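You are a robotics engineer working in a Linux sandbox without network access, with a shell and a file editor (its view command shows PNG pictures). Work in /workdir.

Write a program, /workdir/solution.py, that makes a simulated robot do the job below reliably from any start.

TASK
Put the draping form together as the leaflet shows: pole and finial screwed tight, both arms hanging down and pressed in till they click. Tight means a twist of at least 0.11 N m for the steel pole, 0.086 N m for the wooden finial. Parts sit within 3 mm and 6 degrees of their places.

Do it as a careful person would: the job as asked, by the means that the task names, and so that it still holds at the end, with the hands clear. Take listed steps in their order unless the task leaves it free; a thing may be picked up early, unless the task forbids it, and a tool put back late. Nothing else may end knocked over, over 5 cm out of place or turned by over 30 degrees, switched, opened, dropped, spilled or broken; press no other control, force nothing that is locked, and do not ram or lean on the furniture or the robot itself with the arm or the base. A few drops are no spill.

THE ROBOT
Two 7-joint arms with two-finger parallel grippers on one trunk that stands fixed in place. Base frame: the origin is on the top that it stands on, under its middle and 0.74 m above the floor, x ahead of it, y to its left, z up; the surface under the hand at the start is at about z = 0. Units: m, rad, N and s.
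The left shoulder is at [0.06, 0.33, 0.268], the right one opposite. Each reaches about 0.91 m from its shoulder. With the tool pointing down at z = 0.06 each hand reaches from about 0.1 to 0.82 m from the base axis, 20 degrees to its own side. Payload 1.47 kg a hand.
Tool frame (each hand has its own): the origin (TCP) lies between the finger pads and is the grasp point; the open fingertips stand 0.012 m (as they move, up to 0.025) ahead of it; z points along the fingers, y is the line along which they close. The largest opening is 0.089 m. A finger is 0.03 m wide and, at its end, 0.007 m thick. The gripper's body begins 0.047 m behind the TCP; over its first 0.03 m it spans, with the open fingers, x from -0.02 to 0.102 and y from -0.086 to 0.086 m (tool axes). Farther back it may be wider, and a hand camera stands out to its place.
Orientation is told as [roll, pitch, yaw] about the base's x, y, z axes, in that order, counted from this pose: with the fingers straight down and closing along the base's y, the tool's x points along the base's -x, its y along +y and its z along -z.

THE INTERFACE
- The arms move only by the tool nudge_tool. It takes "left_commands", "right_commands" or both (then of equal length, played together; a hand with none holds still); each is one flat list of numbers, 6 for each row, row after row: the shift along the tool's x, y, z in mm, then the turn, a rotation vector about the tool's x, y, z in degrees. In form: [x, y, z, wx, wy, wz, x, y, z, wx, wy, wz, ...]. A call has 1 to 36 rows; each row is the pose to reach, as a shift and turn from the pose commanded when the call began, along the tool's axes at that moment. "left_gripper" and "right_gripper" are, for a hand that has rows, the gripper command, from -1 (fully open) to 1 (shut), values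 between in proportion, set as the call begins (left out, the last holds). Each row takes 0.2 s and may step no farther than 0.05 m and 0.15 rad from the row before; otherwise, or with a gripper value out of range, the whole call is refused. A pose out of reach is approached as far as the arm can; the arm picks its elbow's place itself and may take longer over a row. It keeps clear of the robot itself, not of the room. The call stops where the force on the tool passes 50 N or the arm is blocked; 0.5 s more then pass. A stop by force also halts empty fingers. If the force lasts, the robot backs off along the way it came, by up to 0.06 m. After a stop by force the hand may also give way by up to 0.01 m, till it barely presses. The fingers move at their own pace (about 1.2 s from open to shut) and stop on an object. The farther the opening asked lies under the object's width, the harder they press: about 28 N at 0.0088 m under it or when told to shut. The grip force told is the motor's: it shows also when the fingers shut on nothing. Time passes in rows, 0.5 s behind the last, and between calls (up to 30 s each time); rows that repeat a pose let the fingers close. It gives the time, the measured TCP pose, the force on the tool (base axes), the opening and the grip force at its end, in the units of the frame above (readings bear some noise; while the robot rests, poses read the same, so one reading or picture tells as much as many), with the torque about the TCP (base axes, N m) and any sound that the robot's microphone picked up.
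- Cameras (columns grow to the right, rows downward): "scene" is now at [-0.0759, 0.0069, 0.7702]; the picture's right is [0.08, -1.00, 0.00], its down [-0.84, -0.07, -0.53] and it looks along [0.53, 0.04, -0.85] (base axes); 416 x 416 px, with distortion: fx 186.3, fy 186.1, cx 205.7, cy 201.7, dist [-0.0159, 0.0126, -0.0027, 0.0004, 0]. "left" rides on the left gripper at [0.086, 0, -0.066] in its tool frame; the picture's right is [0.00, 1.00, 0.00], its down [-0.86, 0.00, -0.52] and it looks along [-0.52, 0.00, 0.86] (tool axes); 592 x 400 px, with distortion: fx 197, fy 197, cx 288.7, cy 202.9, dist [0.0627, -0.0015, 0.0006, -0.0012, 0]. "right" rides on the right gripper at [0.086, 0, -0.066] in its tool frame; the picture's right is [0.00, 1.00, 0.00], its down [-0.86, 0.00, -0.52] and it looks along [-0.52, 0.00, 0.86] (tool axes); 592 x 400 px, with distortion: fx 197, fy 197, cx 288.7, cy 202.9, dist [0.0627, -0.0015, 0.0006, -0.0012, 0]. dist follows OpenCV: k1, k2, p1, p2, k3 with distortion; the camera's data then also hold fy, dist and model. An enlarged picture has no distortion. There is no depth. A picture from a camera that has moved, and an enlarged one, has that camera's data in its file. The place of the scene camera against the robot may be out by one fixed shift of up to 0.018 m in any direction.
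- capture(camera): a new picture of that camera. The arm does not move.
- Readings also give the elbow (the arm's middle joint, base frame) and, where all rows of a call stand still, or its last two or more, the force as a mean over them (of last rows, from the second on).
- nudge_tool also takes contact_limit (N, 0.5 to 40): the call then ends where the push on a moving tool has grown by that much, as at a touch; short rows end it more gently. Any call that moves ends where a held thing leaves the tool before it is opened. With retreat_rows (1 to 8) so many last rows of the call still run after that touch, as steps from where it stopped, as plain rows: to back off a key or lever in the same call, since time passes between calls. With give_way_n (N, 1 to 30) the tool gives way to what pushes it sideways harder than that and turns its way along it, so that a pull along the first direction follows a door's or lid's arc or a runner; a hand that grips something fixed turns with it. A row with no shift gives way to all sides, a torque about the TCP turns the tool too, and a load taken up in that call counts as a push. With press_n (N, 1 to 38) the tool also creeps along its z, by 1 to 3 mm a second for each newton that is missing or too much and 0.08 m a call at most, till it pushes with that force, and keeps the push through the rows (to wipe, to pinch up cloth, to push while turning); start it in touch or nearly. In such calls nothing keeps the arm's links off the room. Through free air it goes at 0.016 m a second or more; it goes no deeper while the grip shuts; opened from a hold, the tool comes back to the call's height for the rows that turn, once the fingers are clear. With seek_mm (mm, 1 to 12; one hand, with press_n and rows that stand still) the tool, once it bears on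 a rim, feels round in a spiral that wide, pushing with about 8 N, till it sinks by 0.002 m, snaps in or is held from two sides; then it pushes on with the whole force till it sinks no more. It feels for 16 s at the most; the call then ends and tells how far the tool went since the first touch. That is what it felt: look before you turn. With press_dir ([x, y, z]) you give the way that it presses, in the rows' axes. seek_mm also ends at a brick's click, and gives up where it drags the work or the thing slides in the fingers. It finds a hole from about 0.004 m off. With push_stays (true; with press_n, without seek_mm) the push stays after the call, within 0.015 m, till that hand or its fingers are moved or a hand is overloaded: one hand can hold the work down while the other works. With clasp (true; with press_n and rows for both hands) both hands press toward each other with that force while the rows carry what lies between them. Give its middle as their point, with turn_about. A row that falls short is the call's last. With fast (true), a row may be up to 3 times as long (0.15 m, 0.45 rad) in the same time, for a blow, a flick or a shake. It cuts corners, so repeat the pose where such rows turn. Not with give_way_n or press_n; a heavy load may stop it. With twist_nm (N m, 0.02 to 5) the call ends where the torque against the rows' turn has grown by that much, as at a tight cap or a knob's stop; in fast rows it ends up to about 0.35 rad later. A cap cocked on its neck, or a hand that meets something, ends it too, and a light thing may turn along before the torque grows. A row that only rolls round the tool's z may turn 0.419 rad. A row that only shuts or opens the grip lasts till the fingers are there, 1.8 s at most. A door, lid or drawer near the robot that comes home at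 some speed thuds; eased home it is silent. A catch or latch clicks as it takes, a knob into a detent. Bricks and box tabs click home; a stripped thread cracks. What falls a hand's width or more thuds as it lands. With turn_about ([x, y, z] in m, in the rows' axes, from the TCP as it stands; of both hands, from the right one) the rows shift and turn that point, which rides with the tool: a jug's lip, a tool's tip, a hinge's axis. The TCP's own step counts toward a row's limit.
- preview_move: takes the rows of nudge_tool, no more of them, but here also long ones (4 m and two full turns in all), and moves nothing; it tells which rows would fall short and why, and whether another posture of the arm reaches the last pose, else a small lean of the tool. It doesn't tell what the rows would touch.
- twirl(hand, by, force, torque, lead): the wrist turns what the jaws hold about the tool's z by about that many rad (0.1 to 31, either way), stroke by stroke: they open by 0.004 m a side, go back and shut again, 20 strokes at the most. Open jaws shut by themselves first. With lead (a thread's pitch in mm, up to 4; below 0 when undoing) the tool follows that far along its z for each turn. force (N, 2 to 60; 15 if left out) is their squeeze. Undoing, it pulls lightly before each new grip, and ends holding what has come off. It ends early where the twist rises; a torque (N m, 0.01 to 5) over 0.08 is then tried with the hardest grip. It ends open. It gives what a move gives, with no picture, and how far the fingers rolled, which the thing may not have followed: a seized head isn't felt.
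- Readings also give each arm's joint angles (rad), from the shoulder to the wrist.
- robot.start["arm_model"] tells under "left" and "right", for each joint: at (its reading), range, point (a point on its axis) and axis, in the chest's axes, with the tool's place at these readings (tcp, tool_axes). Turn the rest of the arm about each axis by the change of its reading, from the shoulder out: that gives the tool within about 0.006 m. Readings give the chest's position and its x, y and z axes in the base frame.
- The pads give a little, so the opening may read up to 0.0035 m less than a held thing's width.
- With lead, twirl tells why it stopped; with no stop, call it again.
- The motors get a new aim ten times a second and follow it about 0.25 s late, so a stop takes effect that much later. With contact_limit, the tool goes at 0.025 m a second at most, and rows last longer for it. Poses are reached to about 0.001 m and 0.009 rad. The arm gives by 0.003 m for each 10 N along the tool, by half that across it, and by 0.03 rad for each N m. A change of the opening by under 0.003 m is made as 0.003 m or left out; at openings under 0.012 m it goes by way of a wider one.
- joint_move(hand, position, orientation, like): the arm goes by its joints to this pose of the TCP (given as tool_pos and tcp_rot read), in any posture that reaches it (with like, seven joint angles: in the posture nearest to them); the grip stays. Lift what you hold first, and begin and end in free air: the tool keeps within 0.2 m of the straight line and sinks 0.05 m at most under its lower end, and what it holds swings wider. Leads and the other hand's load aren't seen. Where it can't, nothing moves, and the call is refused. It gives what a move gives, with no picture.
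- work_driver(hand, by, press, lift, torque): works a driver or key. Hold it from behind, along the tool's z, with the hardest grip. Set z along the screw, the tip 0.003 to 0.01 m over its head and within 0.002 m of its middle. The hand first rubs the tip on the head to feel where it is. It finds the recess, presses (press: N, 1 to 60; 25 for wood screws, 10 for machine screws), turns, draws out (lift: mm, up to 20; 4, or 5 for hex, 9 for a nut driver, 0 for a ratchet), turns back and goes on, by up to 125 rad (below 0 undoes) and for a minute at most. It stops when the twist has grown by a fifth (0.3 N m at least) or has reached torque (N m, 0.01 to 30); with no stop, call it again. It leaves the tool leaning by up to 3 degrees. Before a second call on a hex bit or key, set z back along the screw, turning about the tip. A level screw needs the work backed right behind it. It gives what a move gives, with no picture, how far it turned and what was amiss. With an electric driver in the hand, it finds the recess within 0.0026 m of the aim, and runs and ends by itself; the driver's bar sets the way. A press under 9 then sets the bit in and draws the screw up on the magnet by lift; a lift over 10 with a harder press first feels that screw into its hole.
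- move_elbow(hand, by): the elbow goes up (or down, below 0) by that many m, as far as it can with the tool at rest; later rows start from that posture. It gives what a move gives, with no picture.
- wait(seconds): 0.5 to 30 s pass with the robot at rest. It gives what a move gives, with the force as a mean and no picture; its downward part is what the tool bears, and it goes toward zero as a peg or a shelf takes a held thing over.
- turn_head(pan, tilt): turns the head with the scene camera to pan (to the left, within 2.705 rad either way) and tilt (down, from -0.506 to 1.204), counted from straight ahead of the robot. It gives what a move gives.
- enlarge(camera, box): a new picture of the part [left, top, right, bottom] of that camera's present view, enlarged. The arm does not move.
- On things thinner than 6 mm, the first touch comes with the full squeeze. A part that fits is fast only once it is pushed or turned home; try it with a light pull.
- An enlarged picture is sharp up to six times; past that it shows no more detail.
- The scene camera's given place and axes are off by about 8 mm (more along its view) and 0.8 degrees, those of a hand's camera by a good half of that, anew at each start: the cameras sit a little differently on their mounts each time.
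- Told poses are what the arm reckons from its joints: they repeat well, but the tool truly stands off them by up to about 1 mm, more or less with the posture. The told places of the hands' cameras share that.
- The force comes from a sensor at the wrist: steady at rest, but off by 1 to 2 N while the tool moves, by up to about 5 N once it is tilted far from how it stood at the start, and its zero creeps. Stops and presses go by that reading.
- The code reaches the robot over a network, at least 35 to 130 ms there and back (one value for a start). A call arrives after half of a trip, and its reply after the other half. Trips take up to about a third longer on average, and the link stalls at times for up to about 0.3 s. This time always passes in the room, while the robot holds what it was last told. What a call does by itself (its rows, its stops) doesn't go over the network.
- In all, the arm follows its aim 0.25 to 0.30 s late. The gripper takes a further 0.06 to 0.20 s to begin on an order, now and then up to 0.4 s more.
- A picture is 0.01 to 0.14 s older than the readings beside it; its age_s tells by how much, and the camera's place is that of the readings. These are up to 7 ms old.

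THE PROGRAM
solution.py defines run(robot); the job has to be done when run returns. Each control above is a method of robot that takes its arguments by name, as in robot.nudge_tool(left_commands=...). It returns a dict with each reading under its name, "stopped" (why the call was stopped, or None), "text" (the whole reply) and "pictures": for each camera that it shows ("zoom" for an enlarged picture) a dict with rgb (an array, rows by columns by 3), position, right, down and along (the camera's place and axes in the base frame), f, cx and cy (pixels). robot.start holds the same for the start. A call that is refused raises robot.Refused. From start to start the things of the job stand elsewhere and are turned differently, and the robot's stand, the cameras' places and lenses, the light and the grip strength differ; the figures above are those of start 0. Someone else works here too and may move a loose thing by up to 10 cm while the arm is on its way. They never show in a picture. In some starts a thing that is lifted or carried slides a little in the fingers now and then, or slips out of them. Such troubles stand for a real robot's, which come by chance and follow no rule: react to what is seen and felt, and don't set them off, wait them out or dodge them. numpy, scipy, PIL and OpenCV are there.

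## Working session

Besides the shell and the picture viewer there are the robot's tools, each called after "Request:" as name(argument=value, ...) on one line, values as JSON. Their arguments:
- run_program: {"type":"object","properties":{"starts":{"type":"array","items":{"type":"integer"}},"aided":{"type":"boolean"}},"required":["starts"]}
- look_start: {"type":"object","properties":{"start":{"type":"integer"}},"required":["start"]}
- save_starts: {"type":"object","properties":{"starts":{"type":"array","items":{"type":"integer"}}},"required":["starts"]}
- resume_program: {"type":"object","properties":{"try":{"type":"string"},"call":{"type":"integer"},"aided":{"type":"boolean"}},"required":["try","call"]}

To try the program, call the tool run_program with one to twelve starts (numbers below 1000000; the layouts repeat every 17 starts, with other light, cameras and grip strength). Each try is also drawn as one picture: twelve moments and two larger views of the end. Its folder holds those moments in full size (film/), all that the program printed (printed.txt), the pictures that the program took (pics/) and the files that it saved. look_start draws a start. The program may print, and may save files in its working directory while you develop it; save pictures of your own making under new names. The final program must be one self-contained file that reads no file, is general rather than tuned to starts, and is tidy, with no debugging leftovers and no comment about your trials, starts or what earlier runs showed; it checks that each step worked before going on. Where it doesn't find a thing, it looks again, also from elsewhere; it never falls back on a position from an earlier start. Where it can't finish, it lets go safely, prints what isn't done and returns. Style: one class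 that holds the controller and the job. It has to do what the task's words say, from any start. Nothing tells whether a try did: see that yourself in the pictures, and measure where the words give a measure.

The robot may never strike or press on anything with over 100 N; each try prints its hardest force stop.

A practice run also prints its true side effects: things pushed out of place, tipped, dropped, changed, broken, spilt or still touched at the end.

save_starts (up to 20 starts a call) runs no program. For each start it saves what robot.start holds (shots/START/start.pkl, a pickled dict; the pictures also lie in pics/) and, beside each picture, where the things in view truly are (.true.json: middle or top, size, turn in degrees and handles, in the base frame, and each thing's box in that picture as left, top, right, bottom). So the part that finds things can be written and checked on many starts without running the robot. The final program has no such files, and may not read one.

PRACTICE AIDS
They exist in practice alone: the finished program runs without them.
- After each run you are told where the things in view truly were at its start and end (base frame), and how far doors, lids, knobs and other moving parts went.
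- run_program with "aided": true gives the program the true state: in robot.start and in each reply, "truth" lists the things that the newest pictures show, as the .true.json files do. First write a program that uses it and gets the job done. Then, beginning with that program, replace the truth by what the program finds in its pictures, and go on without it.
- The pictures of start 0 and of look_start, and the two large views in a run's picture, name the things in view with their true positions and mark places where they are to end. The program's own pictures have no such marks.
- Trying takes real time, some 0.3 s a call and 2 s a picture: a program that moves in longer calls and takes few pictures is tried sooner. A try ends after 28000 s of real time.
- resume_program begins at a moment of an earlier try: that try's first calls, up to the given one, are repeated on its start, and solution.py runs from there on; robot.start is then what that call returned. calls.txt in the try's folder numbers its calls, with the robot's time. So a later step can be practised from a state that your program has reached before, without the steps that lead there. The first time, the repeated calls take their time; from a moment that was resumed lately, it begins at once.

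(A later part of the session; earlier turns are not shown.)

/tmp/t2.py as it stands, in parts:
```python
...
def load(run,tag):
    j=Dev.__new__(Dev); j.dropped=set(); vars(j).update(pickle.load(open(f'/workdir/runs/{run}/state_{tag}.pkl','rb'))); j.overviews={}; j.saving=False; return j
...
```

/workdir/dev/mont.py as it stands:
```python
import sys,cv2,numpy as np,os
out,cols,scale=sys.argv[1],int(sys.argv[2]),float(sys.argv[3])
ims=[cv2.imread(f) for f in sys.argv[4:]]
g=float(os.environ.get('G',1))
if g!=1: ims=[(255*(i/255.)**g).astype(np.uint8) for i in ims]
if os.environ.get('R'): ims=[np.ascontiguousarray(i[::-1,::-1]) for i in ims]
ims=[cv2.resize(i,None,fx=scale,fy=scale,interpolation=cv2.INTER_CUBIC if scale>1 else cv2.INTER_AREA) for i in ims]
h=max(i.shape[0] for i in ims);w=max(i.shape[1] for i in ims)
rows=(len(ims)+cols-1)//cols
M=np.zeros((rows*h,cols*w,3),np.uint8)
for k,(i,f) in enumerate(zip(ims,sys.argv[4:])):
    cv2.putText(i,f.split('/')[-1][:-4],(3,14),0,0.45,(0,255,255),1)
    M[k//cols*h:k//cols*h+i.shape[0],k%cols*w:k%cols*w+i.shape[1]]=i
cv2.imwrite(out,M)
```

View /workdir/runs/062_start126/film.png

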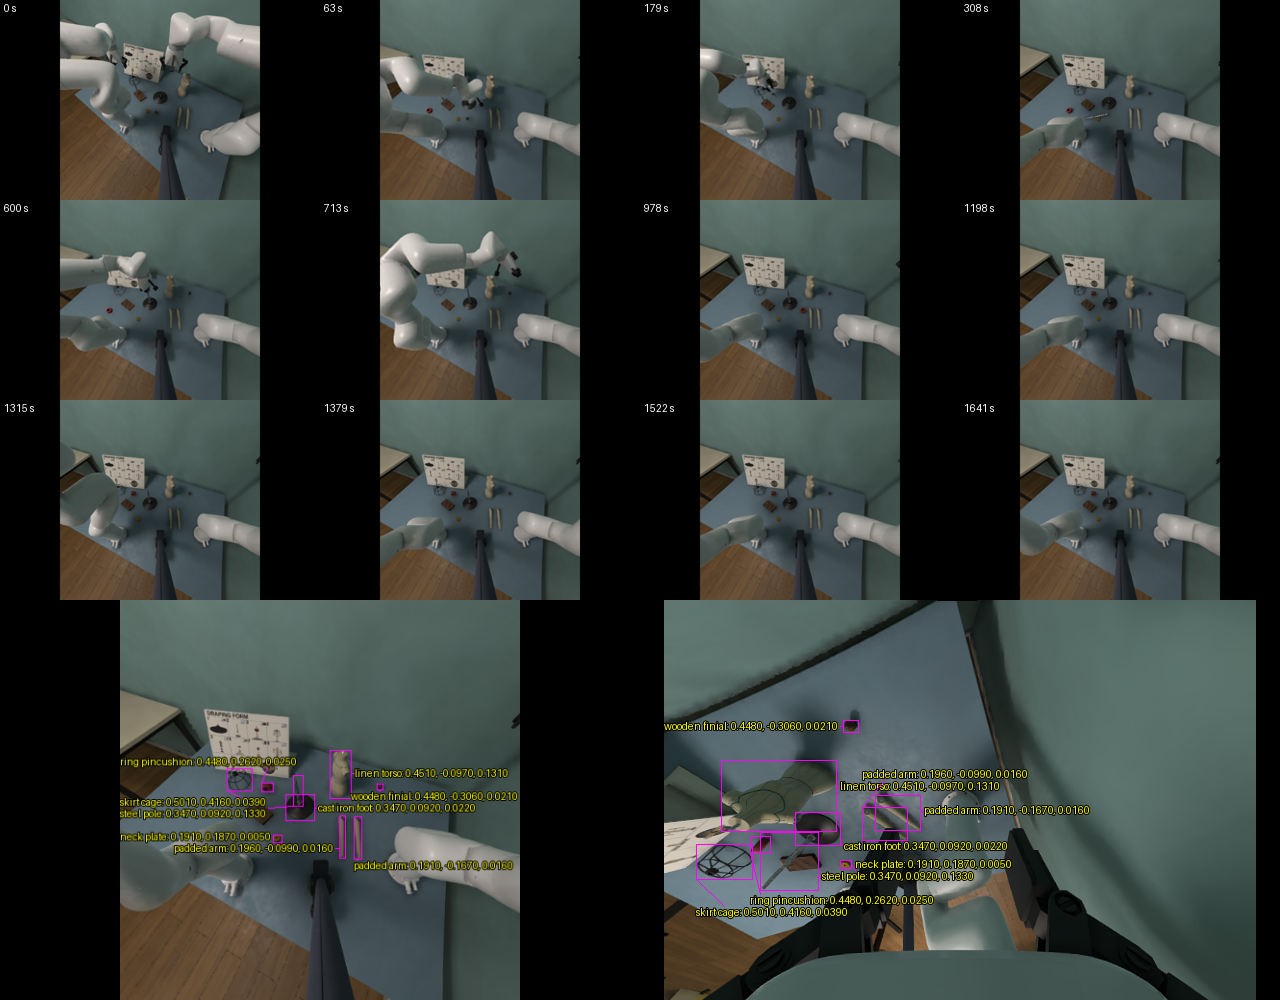

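```bash
cd /workdir; R=runs/062_start126; wc -l $R/calls.txt; python3 - <<'E'
import json,glob,os
R='runs/062_start126'
fs=sorted(glob.glob(R+'/pics/*.json'),key=lambda f:int(os.path.basename(f).split('_')[0]))
import numpy as np
for f in fs:
    n=int(os.path.basename(f).split('_')[0]); p=json.load(open(f))
    if n>330 and p['position'][2]<0.7: print(n,np.round(p['position'],3).tolist(),np.round(p['along'],1).tolist(),round(p['f']),end=' | ')
E
```

```text
1122 runs/062_start126/calls.txt
332 [0.408, 0.044, 0.335] [-0.4, 0.4, -0.9] 418 | 337 [0.408, 0.044, 0.334] [-0.4, 0.4, -0.9] 816 | 338 [0.408, 0.044, 0.334] [-0.4, 0.4, -0.9] 1182 | 341 [0.407, 0.046, 0.309] [-0.4, 0.4, -0.9] 769 | 342 [0.407, 0.046, 0.309] [-0.4, 0.4, -0.9] 1182 | 380 [0.406, 0.045, 0.359] [-0.4, 0.4, -0.9] 596 | 396 [0.31, -0.023, 0.045] [0.3, 1.0, -0.1] 229 | 415 [0.39, 0.537, 0.154] [-0.6, -0.4, -0.7] 349 | 419 [0.096, 0.561, 0.211] [0.6, -0.4, -0.7] 1065 | 424 [0.267, 0.578, 0.096] [-0.0, -1.0, -0.3] 664 | 426 [0.268, 0.577, 0.057] [-0.0, -1.0, -0.3] 694 | 431 [0.268, 0.578, 0.096] [-0.0, -1.0, -0.3] 744 | 432 [0.268, 0.578, 0.096] [-0.0, -1.0, -0.3] 503 | 433 [0.268, 0.578, 0.096] [-0.0, -1.0, -0.3] 750 | 443 [0.457, 0.434, 0.154] [-0.4, -0.6, -0.7] 350 | 446 [0.43, 0.293, 0.154] [-0.4, 0.6, -0.7] 766 | 450 [0.381, 0.332, 0.166] [-0.1, 0.5, -0.9] 839 | 452 [0.38, 0.332, 0.126] [-0.1, 0.5, -0.9] 682 | 457 [0.38, 0.333, 0.166] [-0.1, 0.5, -0.9] 557 | 458 [0.38, 0.333, 0.166] [-0.1, 0.5, -0.9] 408 | 459 [0.38, 0.333, 0.166] [-0.1, 0.5, -0.9] 560 | 465 [0.36, -0.124, 0.352] [0.0, -1.0, -0.2] 560 | 466 [0.36, -0.124, 0.352] [0.0, -1.0, -0.2] 411 | 467 [0.36, -0.124, 0.352] [0.0, -1.0, -0.2] 550 | 480 [0.275, -0.322, 0.284] [0.6, 0.6, 0.5] 877 | 485 [0.366, -0.074, 0.4] [0.0, -1.0, -0.2] 927 | 486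 [0.278, -0.296, 0.315] [0.6, 0.6, 0.5] 706 | 493 [0.254, -0.012, 0.109] [-0.5, 0.2, -0.9] 600 | 499 [0.254, -0.012, 0.15] [-0.5, 0.3, -0.9] 830 | 503 [0.289, 0.001, 0.096] [-0.9, 0.2, -0.3] 723 | 505 [0.288, 0.001, 0.056] [-0.9, 0.2, -0.3] 739 | 510 [0.29, 0.001, 0.097] [-0.9, 0.2, -0.3] 800 | 515 [0.234, 0.104, 0.29] [1.0, -0.0, -0.3] 801 | 516 [0.234, 0.104, 0.29] [1.0, -0.0, -0.3] 542 | 517 [0.234, 0.104, 0.29] [1.0, -0.0, -0.3] 806 | 522 [0.234, 0.103, 0.289] [1.0, -0.0, -0.3] 229 | 523 [0.234, 0.103, 0.289] [1.0, -0.0, -0.3] 554 | 525 [0.234, 0.104, 0.263] [1.0, -0.0, -0.3] 229 | 526 [0.234, 0.104, 0.263] [1.0, -0.0, -0.3] 745 | 561 [0.171, 0.027, 0.039] [0.8, -0.5, -0.3] 801 | 562 [0.17, 0.027, 0.039] [0.8, -0.5, -0.3] 542 | 563 [0.171, 0.027, 0.039] [0.8, -0.5, -0.3] 826 | 568 [0.17, 0.027, 0.077] [0.8, -0.5, -0.3] 732 | 580 [0.234, 0.107, 0.152] [0.2, -0.7, -0.7] 364 | 585 [0.296, -0.126, 0.186] [-0.1, 0.5, -0.9] 805 | 591 [0.171, 0.028, 0.095] [0.8, -0.5, -0.3] 719 | 593 [0.171, 0.027, 0.055] [0.8, -0.5, -0.3] 746 | 607 [0.233, 0.108, 0.153] [0.2, -0.7, -0.7] 367 | 612 [0.326, -0.12, 0.185] [-0.0, 0.5, -0.9] 805 | 618 [0.215, 0.011, 0.095] [0.9, -0.2, -0.3] 727 | 620 [0.215, 0.01, 0.055] [0.9, -0.3, -0.3] 750 | 625 [0.215, 0.01, 0.096] [0.9, -0.2, -0.3] 800 | 626 [0.215, 0.01, 0.095] [0.9, -0.2, -0.3] 538 | 627 [0.215, 0.01, 0.095] [0.9, -0.2, -0.3] 834 | 631 [0.234, 0.073, 0.288] [0.9, 0.2, -0.3] 845 | 637 [0.234, 0.072, 0.289] [0.9, 0.2, -0.3] 229 | 638 [0.234, 0.072, 0.289] [0.9, 0.2, -0.3] 574 | 640 [0.232, 0.074, 0.262] [0.9, 0.2, -0.3] 229 | 641 [0.232, 0.074, 0.262] [0.9, 0.2, -0.3] 774 | 680 [0.164, 0.03, 0.039] [0.8, -0.5, -0.3] 857 | 685 [0.163, 0.03, 0.076] [0.8, -0.5, -0.3] 768 | 697 [0.266, 0.113, 0.153] [-0.0, -0.7, -0.7] 365 | 702 [0.292, -0.126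, 0.184] [-0.1, 0.5, -0.9] 805 | 708 [0.168, 0.029, 0.095] [0.8, -0.5, -0.3] 719 | 710 [0.168, 0.028, 0.055] [0.8, -0.5, -0.3] 739 | 715 [0.167, 0.029, 0.095] [0.8, -0.5, -0.3] 802 | 716 [0.167, 0.029, 0.095] [0.8, -0.5, -0.3] 538 | 717 [0.167, 0.029, 0.095] [0.8, -0.5, -0.3] 826 | 721 [0.233, 0.105, 0.285] [1.0, -0.0, -0.3] 828 | 723 [0.233, 0.105, 0.285] [1.0, -0.0, -0.3] 229 | 724 [0.233, 0.105, 0.285] [1.0, -0.0, -0.3] 562 | 726 [0.232, 0.104, 0.259] [1.0, -0.0, -0.3] 229 | 727 [0.232, 0.104, 0.26] [1.0, -0.0, -0.3] 745 | 740 [0.236, 0.134, 0.287] [0.9, -0.3, -0.3] 834 | 742 [0.236, 0.135, 0.28] [0.9, -0.3, -0.2] 229 | 743 [0.236, 0.135, 0.28] [0.9, -0.3, -0.2] 550 | 745 [0.237, 0.133, 0.252] [0.9, -0.3, -0.2] 229 | 746 [0.237, 0.133, 0.252] [0.9, -0.3, -0.2] 738 | 785 [0.459, 0.272, 0.164] [0.1, -0.0, -1.0] 844 | 786 [0.459, 0.272, 0.164] [0.1, -0.0, -1.0] 561 | 787 [0.459, 0.272, 0.164] [0.1, -0.0, -1.0] 839 | 791 [0.459, 0.271, 0.204] [0.1, -0.0, -1.0] 1182 | 798 [0.516, 0.343, 0.201] [-0.4, -0.4, -0.9] 350 | 802 [0.415, 0.127, 0.169] [0.2, 0.7, -0.7] 773 | 812 [0.524, 0.055, 0.141] [-0.9, 0.2, -0.4] 664 | 817 [0.258, -0.055, 0.141] [0.5, 0.8, -0.4] 664 | 832 [0.273, 0.21, 0.52] [-0.1, -0.2, -1.0] 435 | 835 [0.226, 0.297, 0.479] [0.0, 0.0, -1.0] 390 | 838 [0.449, 0.234, 0.462] [-0.0, -0.3, -1.0] 390 | 842 [0.2, -0.187, 0.538] [-0.0, 0.1, -1.0] 442 | 845 [0.431, -0.217, 0.539] [0.0, -0.1, -1.0] 442 | 851 [0.192, -0.008, 0.085] [0.6, 0.6, -0.4] 664 | 855 [0.528, 0.065, 0.181] [-0.7, 0.2, -0.6] 931 | 873 [0.378, 0.261, 0.477] [-0.3, -0.3, -0.9] 435 | 877 [0.314, 0.075, 0.476] [-0.1, 0.5, -0.9] 435 | 880 [0.476, 0.074, 0.54] [-0.1, 0.0, -1.0] 435 | 884 [0.419, -0.276, 0.476] [-0.4, 0.2, -0.9] 442 | 887 [0.486, -0.258, 0.539] [-0.1, 0.0, -1.0] 444 | 892 [0.516, 0.142,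 0.169] [-0.4, 0.6, -0.7] 349 | 902 [0.524, 0.055, 0.141] [-0.9, 0.2, -0.4] 664 | 906 [0.258, -0.055, 0.141] [0.5, 0.8, -0.4] 664 | 922 [0.264, 0.326, 0.477] [-0.1, -0.5, -0.9] 435 | 925 [0.256, 0.353, 0.48] [-0.0, -0.1, -1.0] 388 | 928 [0.383, 0.346, 0.477] [0.1, -0.5, -0.9] 435 | 932 [0.38, -0.328, 0.477] [-0.3, 0.3, -0.9] 442 | 935 [0.486, -0.26, 0.538] [-0.1, 0.0, -1.0] 442 | 941 [0.112, -0.024, 0.147] [0.5, 0.8, -0.4] 1182 | 947 [0.112, 0.589, 0.147] [0.5, -0.8, -0.4] 1182 | 965 [0.444, 0.146, 0.478] [-0.5, -0.1, -0.9] 435 | 968 [0.469, 0.194, 0.477] [-0.4, 0.2, -0.9] 435 | 971 [0.476, 0.074, 0.54] [-0.1, 0.0, -1.0] 435 | 975 [0.444, -0.215, 0.477] [-0.5, 0.1, -0.9] 442 | 978 [0.486, -0.26, 0.538] [-0.1, 0.0, -1.0] 442 | 983 [0.517, 0.141, 0.169] [-0.4, 0.6, -0.7] 349 | 993 [0.524, 0.055, 0.141] [-0.9, 0.2, -0.4] 664 | 998 [0.258, -0.055, 0.141] [0.5, 0.8, -0.4] 664 | 1014 [0.264, 0.326, 0.477] [-0.1, -0.5, -0.9] 435 | 1017 [0.258, 0.353, 0.479] [-0.0, -0.1, -1.0] 388 | 1020 [0.383, 0.346, 0.477] [0.1, -0.5, -0.9] 435 | 1024 [0.445, -0.215, 0.476] [-0.5, 0.1, -0.9] 444 | 1027 [0.483, -0.269, 0.538] [-0.1, 0.0, -1.0] 442 | 1032 [0.229, 0.065, 0.328] [0.1, 0.5, -0.8] 1175 | 1036 [0.287, 0.505, 0.327] [-0.0, -0.6, -0.8] 1175 | 1046 [0.433, 0.149, 0.189] [-0.5, 0.5, -0.7] 484 | 1049 [0.401, 0.409, 0.225] [-0.4, -0.6, -0.7] 1079 | 1052 [0.477, 0.231, 0.141] [-0.6, -0.6, -0.4] 664 | 1057 [0.349, -0.059, 0.286] [-0.0, 0.6, -0.8] 927 | 1061 [0.197, -0.006, 0.085] [0.6, 0.6, -0.4] 664 | 1065 [0.532, 0.066, 0.18] [-0.7, 0.2, -0.6] 937 | 1083 [0.418, 0.208, 0.477] [-0.4, -0.2, -0.9] 435 | 1086 [0.494, 0.255, 0.477] [-0.5, 0.1, -0.9] 435 | 1089 [0.476, 0.073, 0.539] [-0.1, 0.0, -1.0] 437 | 1092 [0.469, 0.163, 0.201] [-0.1, 0.5, -0.9] 349 | 1099 [0.531, 0.263, 0.183] [-0.5, -0.0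, -0.9] 985 | 1109 [0.545, 0.263, 0.201] [-0.5, 0.0, -0.9] 350 | 1113 [0.33, 0.193, 0.17] [0.6, 0.4, -0.7] 766 | 1118 [0.531, 0.27, 0.183] [-0.5, -0.0, -0.9] 1010 | 1128 [0.545, 0.264, 0.2] [-0.5, -0.0, -0.9] 350 | 1132 [0.331, 0.194, 0.17] [0.6, 0.4, -0.7] 766 | 1137 [0.22, -0.025, 0.142] [0.6, 0.6, -0.4] 670 | 1142 [0.506, 0.012, 0.141] [-0.8, 0.5, -0.4] 670 | 1156 [0.418, 0.208, 0.477] [-0.4, -0.2, -0.9] 435 | 1159 [0.428, 0.141, 0.477] [-0.3, 0.3, -0.9] 435 | 1162 [0.476, 0.074, 0.539] [-0.1, 0.0, -1.0] 435 | 1166 [0.379, -0.33, 0.477] [-0.3, 0.3, -0.9] 442 | 1169 [0.486, -0.26, 0.539] [-0.1, 0.0, -1.0] 442 | 1174 [0.236, 0.041, 0.337] [0.1, 0.6, -0.8] 1193 | 1178 [0.552, 0.107, 0.268] [-0.7, 0.4, -0.6] 1182 | 
```

```bash
cd /workdir; P=runs/062_start126/pics; python3 dev/mont.py /tmp/a.png 5 0.5 $(for n in 510 515 516 522 523 525 526 561 562 568 580 593 625 631 637 638 641 680 685 710 715 721 727 740 746 785 791 798 802 892; do echo $P/${n}_zoom.png; done)
```

```text
(no output)
```

View /tmp/a.png

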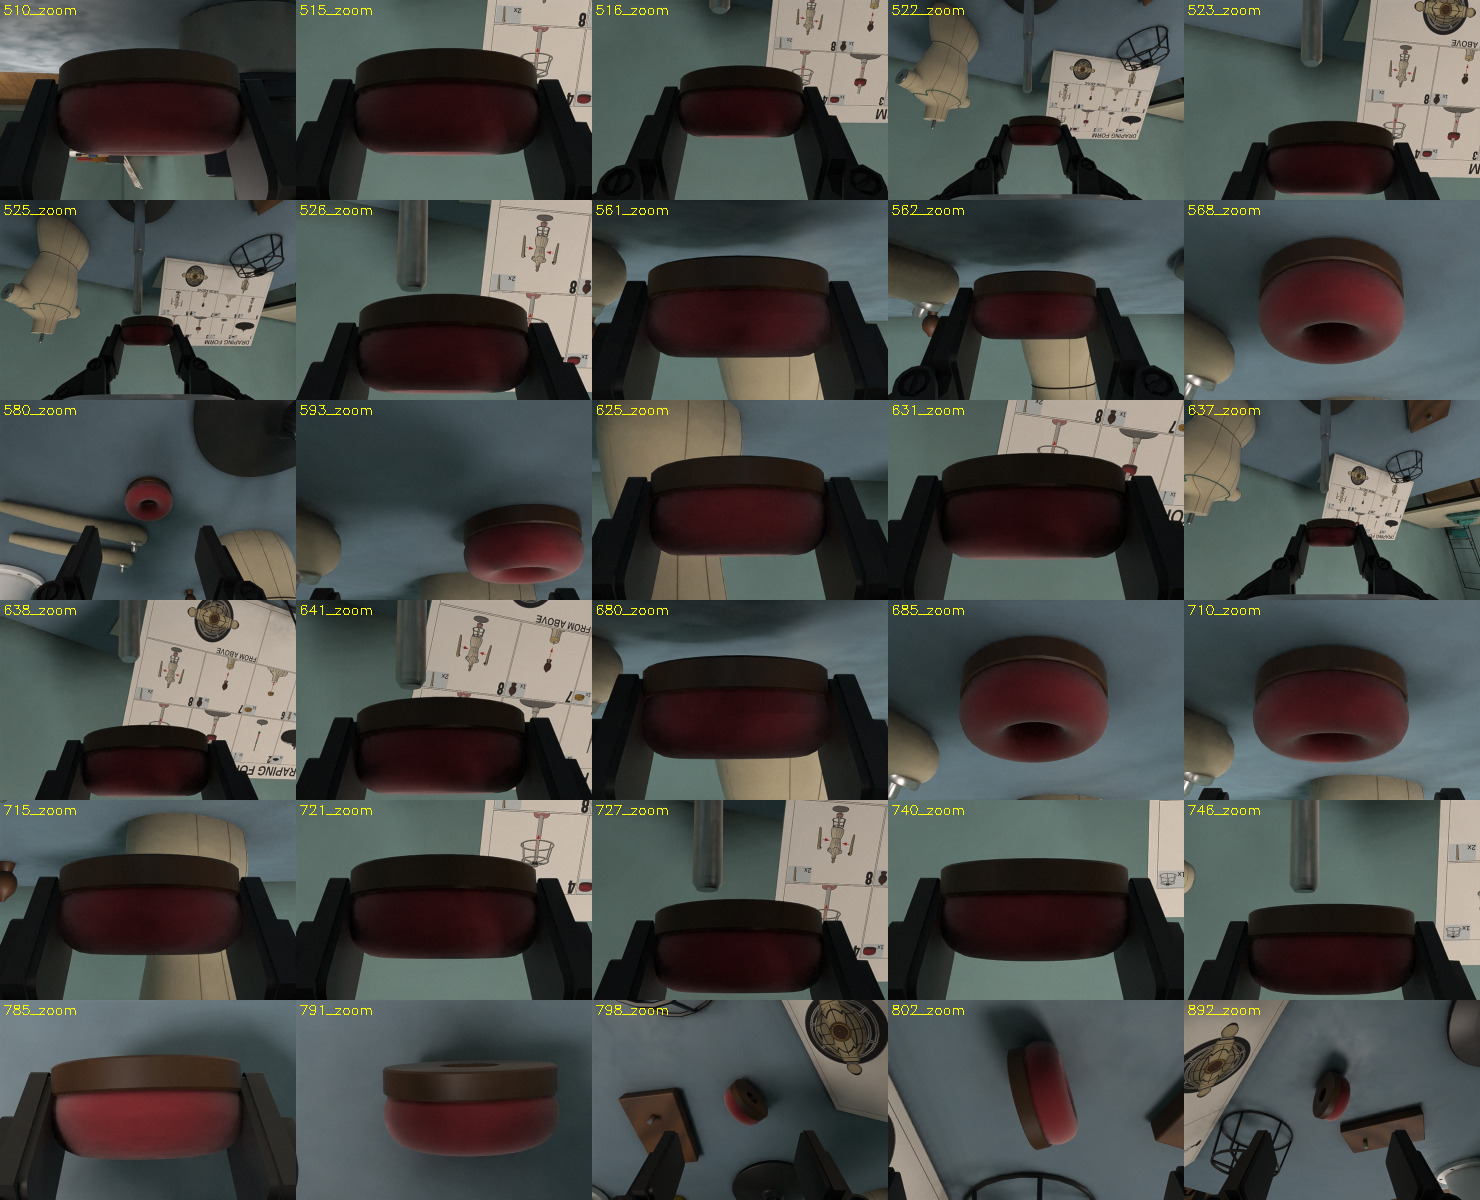

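```bash
cd /workdir; cat src/30_vision.py src/80_run.py
```

```text
    # ---- Pictures ----

    def view_of(self, camera, picture):
        """A picture without distortion, with the camera's pose and the state of both hands."""
        fx, fy = picture['f'], picture.get('fy', picture['f'])
        lens = np.array([[fx, 0, picture['cx']], [0, fy, picture['cy']], [0, 0, 1]])
        rgb = np.asarray(picture['rgb'])
        if picture.get('dist') is not None:
            rgb = cv2.undistort(rgb, lens, np.array(picture['dist'], float))
        return SimpleNamespace(
            camera=camera, rgb=rgb, lens=lens, told=frame(picture['position'], picture['along'], picture['down']),
            tools={hand: self.tool(hand) for hand in HANDS}, openings={hand: self.opening(hand) for hand in HANDS},
            balls=self.robot_balls(camera))

    def robot_balls(self, camera):
        """Centres and radii of the balls round as much of the robot as can block this camera's view."""
        balls = [self.standing_balls(hand, balls=HAND_BALLS[:0 if hand == camera else None]) for hand in HANDS]
        balls.append((np.array([(0, 0, .04), (.03, 0, .09), (-.01, 0, .14)]), np.array([.058, .045, .04])))
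        return [np.concatenate(field) for field in zip(*balls)]

    def capture(self, camera):
        self.lenses[camera] = self.call('capture', camera=camera)['pictures'][camera]
        return self.view_of(camera, self.lenses[camera])

    def eye(self, view):
        return view.told @ self.mounts[view.camera]

    @staticmethod
    def pixels(lens, points):
        """Where points given in the camera's frame appear."""
        return (points @ lens.T)[..., :2] / np.maximum(points[..., 2:], 1e-4)

    def zoom(self, camera, points, margin=0.008):
        """An enlarged picture that holds these points."""
        start = self.lenses[camera]
        told = (frame(start['position'], start['along'], start['down']) if camera == 'scene'
                else self.tool(camera) @ HAND_CAMERA)
        seen = place(inverse(told @ self.mounts[camera]), np.reshape(points, (-1, 3)))
        spots = start['f'] * seen[:, :2] / np.maximum(seen[:, 2:], 0.01) + (start['cx'], start['cy'])
        size = np.array(np.shape(start['rgb'])[1::-1])
        span = np.ptp(spots, axis=0) + 2 * margin * start['f'] / max(seen[:, 2].mean(), 0.05)
        half = size * np.clip((span / size).max(), 1 / 6, 0.9) / 2
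        middle = np.clip((spots.min(axis=0) + spots.max(axis=0)) / 2, half, size - half)
        corners = np.rint(np.r_[middle - half, middle + half]).astype(int).tolist()
        return self.view_of(camera, self.call('enlarge', camera=camera, box=corners)['pictures']['zoom'])

    def panorama(self, camera, points, scale):
        """A picture that holds these points, enlarged by the scale and pieced together from as many tiles as that takes."""
        whole = self.capture(camera)
        size = np.array(whole.rgb.shape[1::-1])
        spots = self.pixels(whole.lens, place(inverse(self.eye(whole)), points))
        low, high = np.clip([spots.min(axis=0), spots.max(axis=0)], 0, size).astype(int)
        lens = np.diag([scale, scale, 1.0]) @ (whole.lens - np.outer((*low, 0), Z))
        canvas = tuple(((high - low) * scale).astype(int).tolist())
        rgb = cv2.warpPerspective(whole.rgb, lens @ inverse(whole.lens), canvas)
        tile = (size / scale).astype(int)
        counts = np.ceil((high - low) / (tile - 3)).astype(int)
        for left in np.linspace(low[0], high[0] - tile[0], counts[0]):
            for top in np.linspace(low[1], high[1] - tile[1], counts[1]):
                corner = np.clip((left, top), 0, size - tile).astype(int)
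                piece = self.view_of(camera, self.call(
                    'enlarge', camera=camera, box=np.r_[corner, corner + tile].tolist())['pictures']['zoom'])
                warp = lens @ whole.told[:3, :3].T @ piece.told[:3, :3] @ inverse(piece.lens)
                cv2.warpPerspective(piece.rgb, warp, canvas, rgb, borderMode=cv2.BORDER_TRANSPARENT)
        whole.rgb, whole.lens = rgb, lens
        return whole

    # ---- Fitting shapes to pictures ----

    @staticmethod
    def hidden(points, triangles, slack=0.8 * MM):
        """Which points, given in the camera's frame, lie behind one of the triangles."""
        first, second, third = triangles.transpose(1, 0, 2)
        sides = np.stack([np.cross(first, second), np.cross(second, third), np.cross(third, first)])
        volume = (sides[0] * third).sum(axis=1)
        sides, volume = sides[:, volume < -1e-14], volume[volume < -1e-14]
        ranges = np.linalg.norm(points, axis=1, keepdims=True)
        shares = (points / ranges) @ sides.transpose(0, 2, 1)
        return ((shares.max(axis=0) < 0) & (shares.sum(axis=0) * (ranges - slack) < volume)).any(axis=1)

    def behind_robot(self, view, points):
        """Which points, given in the camera's frame, lie behind the robot's arms."""
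        centres = place(inverse(self.eye(view)), view.balls[0])
        ranges = np.linalg.norm(points, axis=1, keepdims=True)
        along = (points / ranges) @ centres.T
        return (((centres ** 2).sum(axis=1) - along ** 2 < view.balls[1] ** 2) & (along > 0) & (along < ranges)).any(axis=1)

    def outline(self, view, skin, pose, screens=(), spacing=5):
        """Points along the visible edges of a skin whose pose is given in the camera's frame.

        Gives the edge and the share along it for each point, and the edge's normal in the picture."""
        edges = skin.edges
        sight = place(inverse(pose), np.zeros(3)) - edges[:, :2].mean(axis=1)
        facing = np.einsum('eka,ea->ek', edges[:, 2:], unit(sight))
        ends = place(pose, edges[:, :2])
        chosen = np.flatnonzero(((facing[:, 0] * facing[:, 1] < 0) | (skin.sharp & (facing.min(axis=1) > 0.12)))
                                & (ends[:, :, 2].min(axis=1) > 0.02))
        spots = self.pixels(view.lens, ends[chosen])
        lengths = np.minimum(np.linalg.norm(spots[:, 1] - spots[:, 0], axis=1), 2000)
        marks = np.arange(spacing / 2, lengths.sum(), spacing)
        index = np.searchsorted(np.cumsum(lengths), marks)
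        edge, share = chosen[index], 1 - (np.cumsum(lengths)[index] - marks) / lengths[index]
        normals = unit(spots[index, 1] - spots[index, 0])[:, ::-1] * (1, -1)
        points = ends[edge, 0] + share[:, None] * (ends[edge, 1] - ends[edge, 0])
        at = self.pixels(view.lens, points)
        keep = np.flatnonzero(((at > 4) & (at < np.array(view.rgb.shape[1::-1]) - 5)).all(axis=1))
        keep = keep[~self.hidden(points[keep], np.concatenate([place(pose, skin.triangles), *screens]))
                    & ~self.behind_robot(view, points[keep])]
        return edge[keep], share[keep], normals[keep]

    @staticmethod
    def slopes(view, blur):
        """The picture's colour gradients at one scale."""
        cache = view.__dict__.setdefault('slopes', {})
        if blur not in cache:
            smooth = cv2.GaussianBlur(np.sqrt(view.rgb.astype(np.float32)), (0, 0), blur)
            cache[blur] = [cv2.Sobel(smooth, cv2.CV_32F, 1 - axis, axis, scale=blur / 8) for axis in range(2)]
        return cache[blur]

    def contrast(self, view, spots, normals, blur):
        """How sharply the colour changes along the normals at these places (points by tries by 2)."""
        spots = spots.astype(np.float32)
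        across, down = (cv2.remap(slope, spots[..., 0], spots[..., 1], cv2.INTER_LINEAR)
                        for slope in self.slopes(view, blur))
        return np.linalg.norm(across * normals[:, None, :1] + down * normals[:, None, 1:], axis=2)

    def find_edges(self, view, spots, normals, reach):
        """For each place, the way along its normal to the best edge within reach, and that edge's weight."""
        steps = np.arange(-reach - 1, reach + 1.1, 0.5)
        strength = self.contrast(view, spots[:, None] + steps[:, None] * normals[:, None], normals,
                                 1.0 if reach < 8 else 1.6)
        left, middle, right = strength[:, :-2], strength[:, 1:-1], strength[:, 2:]
        merit = np.sqrt(middle) * ((middle >= left) & (middle > right)) * np.exp(-(steps[1:-1] / reach) ** 2)
        pick = np.arange(len(spots)), merit.argmax(axis=1)
        offset = 0.25 * (right - left)[pick] / np.maximum((2 * middle - left - right)[pick], 1e-6)
        weight = np.clip((middle[pick] - 0.05) / 0.15, 0, 1) * (merit[pick] > 0)
        return steps[1:-1][pick[1]] + np.clip(offset, -0.25, 0.25), weight

    def screens(self, view, without=()):
        """Triangles, in the camera's frame, of both grippers and of all known things but those named."""
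        inward = inverse(self.eye(view))
        loads = {load[0]: view.tools[hand] @ load[1] for hand, load in self.held.items() if load}
        triangles = [place(inward @ pose, self.kind(name).skin.triangles)
                     for name, pose in {**self.things, **loads}.items() if pose is not None and name not in without]
        for hand in HANDS:
            half, tip = view.openings[hand] / 2 / MM, fingertip_reach(view.openings[hand]) / MM
            skins = [slab((-23, -52, -160), (23, 52, -46))] + [
                slab(low, high, turn(Z * angle)) for angle in (0, np.pi) for low, high in (
                    ((-16.5, half - 1, tip - 45), (16.5, half + 8.5, tip + 1.2)),
                    ((-16.5, half, tip - 45), (16.5, half + 16, tip - 8)),
                    ((-15, half * 0.4, -60), (15, half + 30, tip - 40)))]
            triangles.append(place(inward @ view.tools[hand], joined(*skins).triangles))
        return triangles

    def guess(self, name, pose, spread, hand=None, pivot=None):
        """A thing to be fitted. Its pose is in the base frame, or in the tool frame of the hand that holds it.

        The spread tells how far it may be off: along the pivot's axes in mm, and about them in degrees."""
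        kind = self.kind(name)
        return SimpleNamespace(names=[name], skin=kind.skin, pose=pose, hand=hand, score=0.0, worst=0.0, count=0,
                               credit=1.0, spread=np.array(spread) * np.repeat((MM, DEG), 3),
                               pivot=shift(place(pose, kind.middle)) if pivot is None else pivot)

    def joint_guess(self, things, spread):
        """Several things, given with their poses, to be fitted as one; the guess has the pose of the first."""
        name, pose = next(iter(things.items()))
        guess = self.guess(name, pose, spread)
        guess.names = list(things)
        guess.skin = joined(*[moved(self.kind(name).skin, inverse(pose) @ things[name]) for name in things])
        return guess

    def fit(self, views, guesses, reaches=(14, 8, 4, 2.5), camera=None):
        """Moves the guesses, and the named camera on its mount, until their outlines lie on the pictures' edges.

        Each guess gets its new pose and, as its score, the share of its outline that has an edge under it;
        worst is that share in the picture that agrees least."""
        spread = np.concatenate([guess.spread for guess in guesses]
                                + [np.repeat((5 * MM, 0.6 * DEG), 3) * (camera is not None)])
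        free = np.flatnonzero(spread > 0)
        state = np.zeros(len(free))
        screens = [self.screens(view, [name for guess in guesses for name in guess.names]) for view in views]

        def unpack(state):
            full = np.zeros(len(spread))
            full[free] = state * spread[free]
            moves = [shift(move[:3]) @ turn(move[3:]) for move in full.reshape(-1, 6)]
            poses = [guess.pivot @ move @ inverse(guess.pivot) @ guess.pose for guess, move in zip(guesses, moves)]
            inward = [inverse(self.eye(view) @ moves[-1] if view.camera == camera else self.eye(view)) for view in views]
            return poses, moves[-1], [[eye @ (view.tools[guess.hand] @ pose if guess.hand else pose)
                                       for guess, pose in zip(guesses, poses)] for view, eye in zip(views, inward)]

        def misses(state):
            seen = unpack(state)[2]
            return np.concatenate([(self.pixels(views[v].lens, place(seen[v][g], points)) * normals).sum(axis=1) - goal
                                   for v, g, points, normals, goal in marks])

        for reach in reaches:
            marks, weights = [], []
            for v, (view, poses) in enumerate(zip(views, unpack(state)[2])):
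                bodies = [place(pose, guess.skin.triangles) for guess, pose in zip(guesses, poses)]
                for g, guess in enumerate(guesses):
                    others = bodies[:g] + bodies[g + 1:] + screens[v]
                    edge, share, normals = self.outline(view, guess.skin, poses[g], others)
                    if len(edge):
                        ends = guess.skin.edges[edge]
                        points = ends[:, 0] + share[:, None] * (ends[:, 1] - ends[:, 0])
                        spots = self.pixels(view.lens, place(poses[g], points))
                        offset, weight = self.find_edges(view, spots, normals, reach)
                        marks.append((v, g, points, normals, (spots * normals).sum(axis=1) + offset))
                        weights.append(weight)
            if not marks:
                return
            weights = np.concatenate(weights)
            for _ in range(4):
                miss = misses(state)
                jacobian = np.array([misses(state + 1e-3 * step) - miss for step in np.eye(len(free))]).T / 1e-3
                trust = 0.2 * weights / (1 + (miss / (0.3 * reach)) ** 2) ** 2
                state -= np.linalg.solve(jacobian.T @ (trust[:, None] * jacobian) + np.eye(len(free)),
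                                         jacobian.T @ (trust * miss) + state)
        hits = np.split(weights * (np.abs(misses(state)) < 1.5), np.cumsum([len(mark[2]) for mark in marks])[:-1])
        poses, mount, _ = unpack(state)
        for g, guess in enumerate(guesses):
            own = [part for part, mark in zip(hits, marks) if mark[1] == g]
            guess.pose, guess.count = poses[g], sum(map(len, own))
            guess.score = sum(map(np.sum, own)) / max(guess.count, 1)
            guess.worst = min([part.mean() for part in own if len(part) > 20], default=guess.score)
        if camera is not None:
            self.mounts[camera] = self.mounts[camera] @ mount

    def best_fit(self, views, guesses, reaches=(20, 14, 8, 4, 2.5)):
        """Fits rival guesses one by one and gives the one that the most edges speak for."""
        for guess in guesses:
            self.fit(views, [guess], reaches)
        return max(guesses, key=self.support)

    @staticmethod
    def support(guess):
        return guess.credit * guess.count * (guess.score - 0.35)

    def best_roll(self, views, guess, lead):
        """A fitted guess for an arm, or one rolled about its limb if that has this lead in support."""
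        limbs = [guess.pose @ LIMB @ turn(Z * angle) for angle in np.arange(0, 360, 6) * DEG]
        rolled = [self.guess(guess.names[0], limb @ inverse(LIMB), (1, 1, 1, .5, .5, 4), guess.hand, limb)
                  for limb in limbs]
        rival = self.best_fit(views, rolled, (14, 8, 4, 2.5))
        self.note('roll', self.support(guess), self.support(rival), rotation_vector(inverse(guess.pose @ LIMB) @ rival.pose @ LIMB) / DEG)
        return rival if self.support(rival) > self.support(guess) + lead else guess

    def polish(self, views, guess):
        """Fits a guess closely. An arm looks much the same on whichever side it lies, and the torso from the back
        much as from the front, so all of these are tried."""
        turns = [(turn(Z * angle), 1) for angle in (0, np.pi)[:1 + (guess.names[0] == 'torso')]]
        if guess.names[0].startswith('arm'):
            roll = bearing((guess.pose @ LIMB)[2, :2] * (-1, 1))
            turns = [(LIMB @ turn(Z * (side * DEG - roll)) @ inverse(LIMB), 1 if abs(side) < 90 else 0.87)
                     for side in (-90, -40, -25, 25, 40, 90)]
        rivals = [SimpleNamespace(**{**vars(guess), 'pose': guess.pose @ change, 'credit': credit})
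                  for change, credit in turns]
        return self.best_fit(views, rivals, (30, 20, 14, 8, 4, 2.5))

    # ---- Looking ----

    @staticmethod
    def lookouts(target, distances, elevations, azimuths, rolls=(0, np.pi)):
        """Tool poses from which the hand's camera faces the target."""
        poses = []
        for distance in distances:
            for elevation in elevations:
                for azimuth in azimuths:
                    along = heading(azimuth) * np.cos(elevation) - Z * np.sin(elevation)
                    up = heading(azimuth) * np.sin(elevation) + Z * np.cos(elevation)
                    camera = frame(target - distance * along, along, up)
                    poses += [camera @ turn(Z * roll) @ inverse(HAND_CAMERA) for roll in rolls]
        return np.array(poses)

    def obstruction(self, hand, tools, target, radius, ignoring=()):
        """For each tool pose, how much stands between the hand's camera and a ball round the target."""
        eyes = (tools @ HAND_CAMERA)[:, :3, 3]
        shares = np.linspace(0.05, 0.97, 20)
        points = eyes[:, None] + shares[:, None] * (target - eyes)[:, None]
        scenery = self.scenery()
        clear = self.distances(points, scenery)[:, :, ~np.isin(scenery.names, ('table', 'unseen', *ignoring))].min(axis=2)
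        balls = self.hand_balls(self.opening(OTHER[hand]))[0]
        centres, radii, _ = self.arm_balls(OTHER[hand], self.joints(OTHER[hand])[None], balls)
        clear = np.minimum(clear, (self.gaps(points, centres[0]) - radii).min(axis=2))
        return np.where(clear.min(axis=1) > 0, np.maximum(1 - clear / (radius * shares), 0).sum(axis=1), np.inf)

    def move_camera(self, hand, target, radius, lookouts, ignoring, penalties=0):
        """Takes the hand's camera to the best of the lookouts; tells whether any was within reach."""
        penalties = penalties + 8 * self.obstruction(hand, lookouts, target, min(radius / 2, 0.03), ignoring)
        lookouts, penalties = lookouts[np.isfinite(penalties)], penalties[np.isfinite(penalties)]
        if not len(lookouts) or self.go_to_best(hand, lookouts[:, None], [self.situation(hand)], penalties) is None:
            return False
        self.rest(hand)
        return True

    def look_at(self, hand, target, radius, *choices):
        """The hand's picture of a target from the best of some lookouts, or None."""
        return self.zoom(hand, target, radius) if self.move_camera(hand, target, radius, *choices) else None

    def look_from_near(self, target, size, margin, ignoring, across=None, elevations=(45, 60, 75)):
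        """A free hand's picture of a target, or None; with across, from about a quarter turn round from that view."""
        lookouts = self.lookouts(target, (size + 0.17, size + 0.25, size + 0.36), np.array(elevations) * DEG, AROUND)
        eyes = lookouts @ HAND_CAMERA
        penalties = 8 * np.linalg.norm(eyes[:, :3, 3] - target, axis=1)
        if across is not None:
            penalties += 8 * (eyes[:, :3, 2] @ across.told[:3, 2]) ** 2
        for hand in sorted(HANDS, key=lambda hand: np.linalg.norm(self.arms[hand].points[0] - target)):
            if self.held[hand] is None:
                self.park(OTHER[hand])
                view = self.look_at(hand, target, size + margin, lookouts, ignoring, penalties)
                if view is not None:
                    return view
        return None

    def calibrate(self, hand):
        """Finds how the hand's camera really sits on its mount, from pictures of the foot all round."""
        self.park(OTHER[hand])
        target, views = place(self.things['foot'], (0, 0, .02)), []
        for distance, elevation, azimuth in ((.24, 65, 0), (.24, 65, 90), (.24, 65, 180), (.24, 65, 270),
                                             (.19, 30, 300), (.19, 30, 60), (.15, 50, 180)):
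            lookouts = self.lookouts(target, [distance], [elevation * DEG, (elevation + 12) * DEG],
                                     (azimuth + np.arange(-40, 41, 10)) * DEG, rolls=[0])
            views.append(self.look_at(hand, target, .08, lookouts, ['foot']))
        views = [view for view in views if view is not None]
        self.mounts[hand] = np.eye(4)
        foot = self.guess('foot', self.things['foot'], (8, 8, .2, 0, 0, 0))
        self.fit(views, [foot], (40, 30, 20, 14, 8, 4, 2.5), camera=hand)
        self.note('calibrated', hand, len(views), foot.score, foot.pose[:3, 3], self.mounts[hand][:3, 3] / MM, rotation_vector(self.mounts[hand]) / DEG)
        if foot.score < 0.6 or len(views) < 3:
            self.mounts[hand] = np.eye(4)
            raise Setback(f'the {hand} camera could not be checked against the foot')
        self.things['foot'] = foot.pose

    # ---- The whole of it ----

    def look_at_stand(self):
        """Measures from two sides where the part of the form below the torso stands."""
        stand = {name: self.things[name] for name in self.form[:self.form.index('torso')]}
        guess = self.joint_guess(stand, (3, 3, .2, 0, 0, 0))
        self.fit(self.views_of(place(guess.pose, 0.05 * Z), 0.06, (15, 30)), [guess], (30, 20, 14, 8, 4, 2.5))
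        self.note('stand', guess.score, guess.count, (guess.pose - self.things['foot'])[:3, 3] / MM)
        if guess.score > 0.35:
            self.move_form(guess.pose)
            self.move_upper(shift((self.things['foot'][:3, 3] - self.pole_tip()) * (1, 1, 0)) @ self.things['torso'])

    def sway(self):
        """How far the finial stands aside from the axis of the foot."""
        return (place(self.things['finial'], 0.02 * Z) - self.things['foot'][:3, 3]) * (1, 1, 0)

    def straighten(self):
        """The torso has play on its pole. Nipping the finial from two sides, right over the foot, sets it straight.

        Where it sinks back, it is set a little further over each time."""
        self.look_at_stand()
        hand = self.reach_finial(np.pi / 2)
        self.trim = np.clip(self.trim - 0.17 * self.sway(), -2.5 * MM, 2.5 * MM)
        middle = np.r_[self.things['foot'][:2, 3], self.tool(hand)[2, 3]] + self.trim
        for angle in (0, np.pi / 2):
            self.glide(hand, frame(middle, -Z, self.aims[hand][:3, 1]) @ turn(-Z * angle), rest=1)
            self.steer(hand, (0, 0, 0), middle)
            self.set_opening(hand, 0)
            self.rest(hand)
            self.set_opening(hand, 0.049)
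        self.leave_finial(hand)
        self.note('straight', self.sway() / MM)
        if np.linalg.norm(self.sway()) > 2.3 * MM:
            raise Setback('the torso still leans')

    def back_off(self, hand):
        """Opens fingers that are shut on something they do not carry, and goes back to where the close work began."""
        self.aims[hand] = self.tool(hand)
        if self.held[hand] is None and self.opening(hand) > 0.003 and self.now[hand + '_finger_force'] > 5:
            self.set_opening(hand, self.opening(hand) + PLAY)
        pose, posture = self.berths[hand]
        way = (pose - self.tool(hand))[:3, 3]
        if np.linalg.norm(way) > 0.003 and self.room(self.situation(hand), self.joints(hand)[None])[0] < 0:
            self.slide(hand, way, step=0.01, contact_limit=10)
        now, then = self.room(self.situation(hand), np.array([self.joints(hand), posture]))
        if now < min(then, 0) - 0.01 and np.linalg.norm((pose - self.tool(hand))[:3, 3]) < 0.02:
            self.swing(hand, posture, pose, False)

    def empty_hands(self, insist=False):
        """Sets all loads down; insisting, it does so by touch alone where it cannot by sight."""
        for hand in HANDS:
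            try:
                if self.held[hand]:
                    self.put_down(hand, self.any_rest(self.held[hand][0]))
            except Setback:
                if not (insist and self.held[hand]):
                    raise
                self.back_off(hand)
                self.unload(hand)

    def persist(self, label, step, attempts=14):
        """Tries a step till it works, each time after a new look round; tells whether it did.

        A refused call or any other fault is met like a setback, so that the hands are never left in the work."""
        self.shunned = {hand: [] for hand in HANDS}
        for attempt in range(attempts):
            try:
                if attempt:
                    for hand in HANDS:
                        self.back_off(hand)
                if attempt % 4 == 2:
                    self.hand_back()
                if attempt % 2 == 0:
                    self.empty_hands(insist=attempt >= 4)
                if step != self.survey:
                    self.refresh()
                step()
                return True
            except Exception as setback:
                print(f'{label}: {setback}')
                self.note('SETBACK', label, setback, '' if isinstance(setback, Setback) else '\n' + traceback.format_exc())
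                self.mark(f'setback_{self.stage}_{attempt}')
        return False

    def work(self, first=0):
        steps = [('finding the parts', self.survey), ('making room', self.make_room),
                 ('screwing the pole on', self.screw_pole), ('tightening the pole', self.tighten_pole),
                 ('the pincushion', lambda: self.stack('ring')), ('the cage', lambda: self.stack('cage')),
                 ('making room', self.make_room), ('the torso', lambda: self.stack('torso')),
                 ('the neck plate', lambda: self.stack('plate')), ('the finial', self.screw_finial),
                 ('the first arm', lambda: self.mount_arm('arm 1', SOCKETS[0])),
                 ('the second arm', lambda: self.mount_arm('arm 2', SOCKETS[1])),
                 ('setting the torso straight', self.straighten)]
        for index, (label, step) in list(enumerate(steps))[first:]:
            self.stage = index
            if not self.persist(label, step) and step != self.make_room:
                print('Not done: ' + ', '.join(label for label, _ in steps[index:]))
                break
            self.mark(f'step{index}')
        else:
            print('The draping form is put together.')
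        self.withdraw()

    def withdraw(self):
        """Lets go of everything and takes both hands clear."""
        for action in (lambda: [self.back_off(hand) for hand in HANDS], self.empty_hands,
                       lambda: self.empty_hands(insist=True), lambda: [self.park(hand) for hand in HANDS]):
            try:
                action()
            except Exception as setback:
                print(f'withdrawing: {setback}')
```

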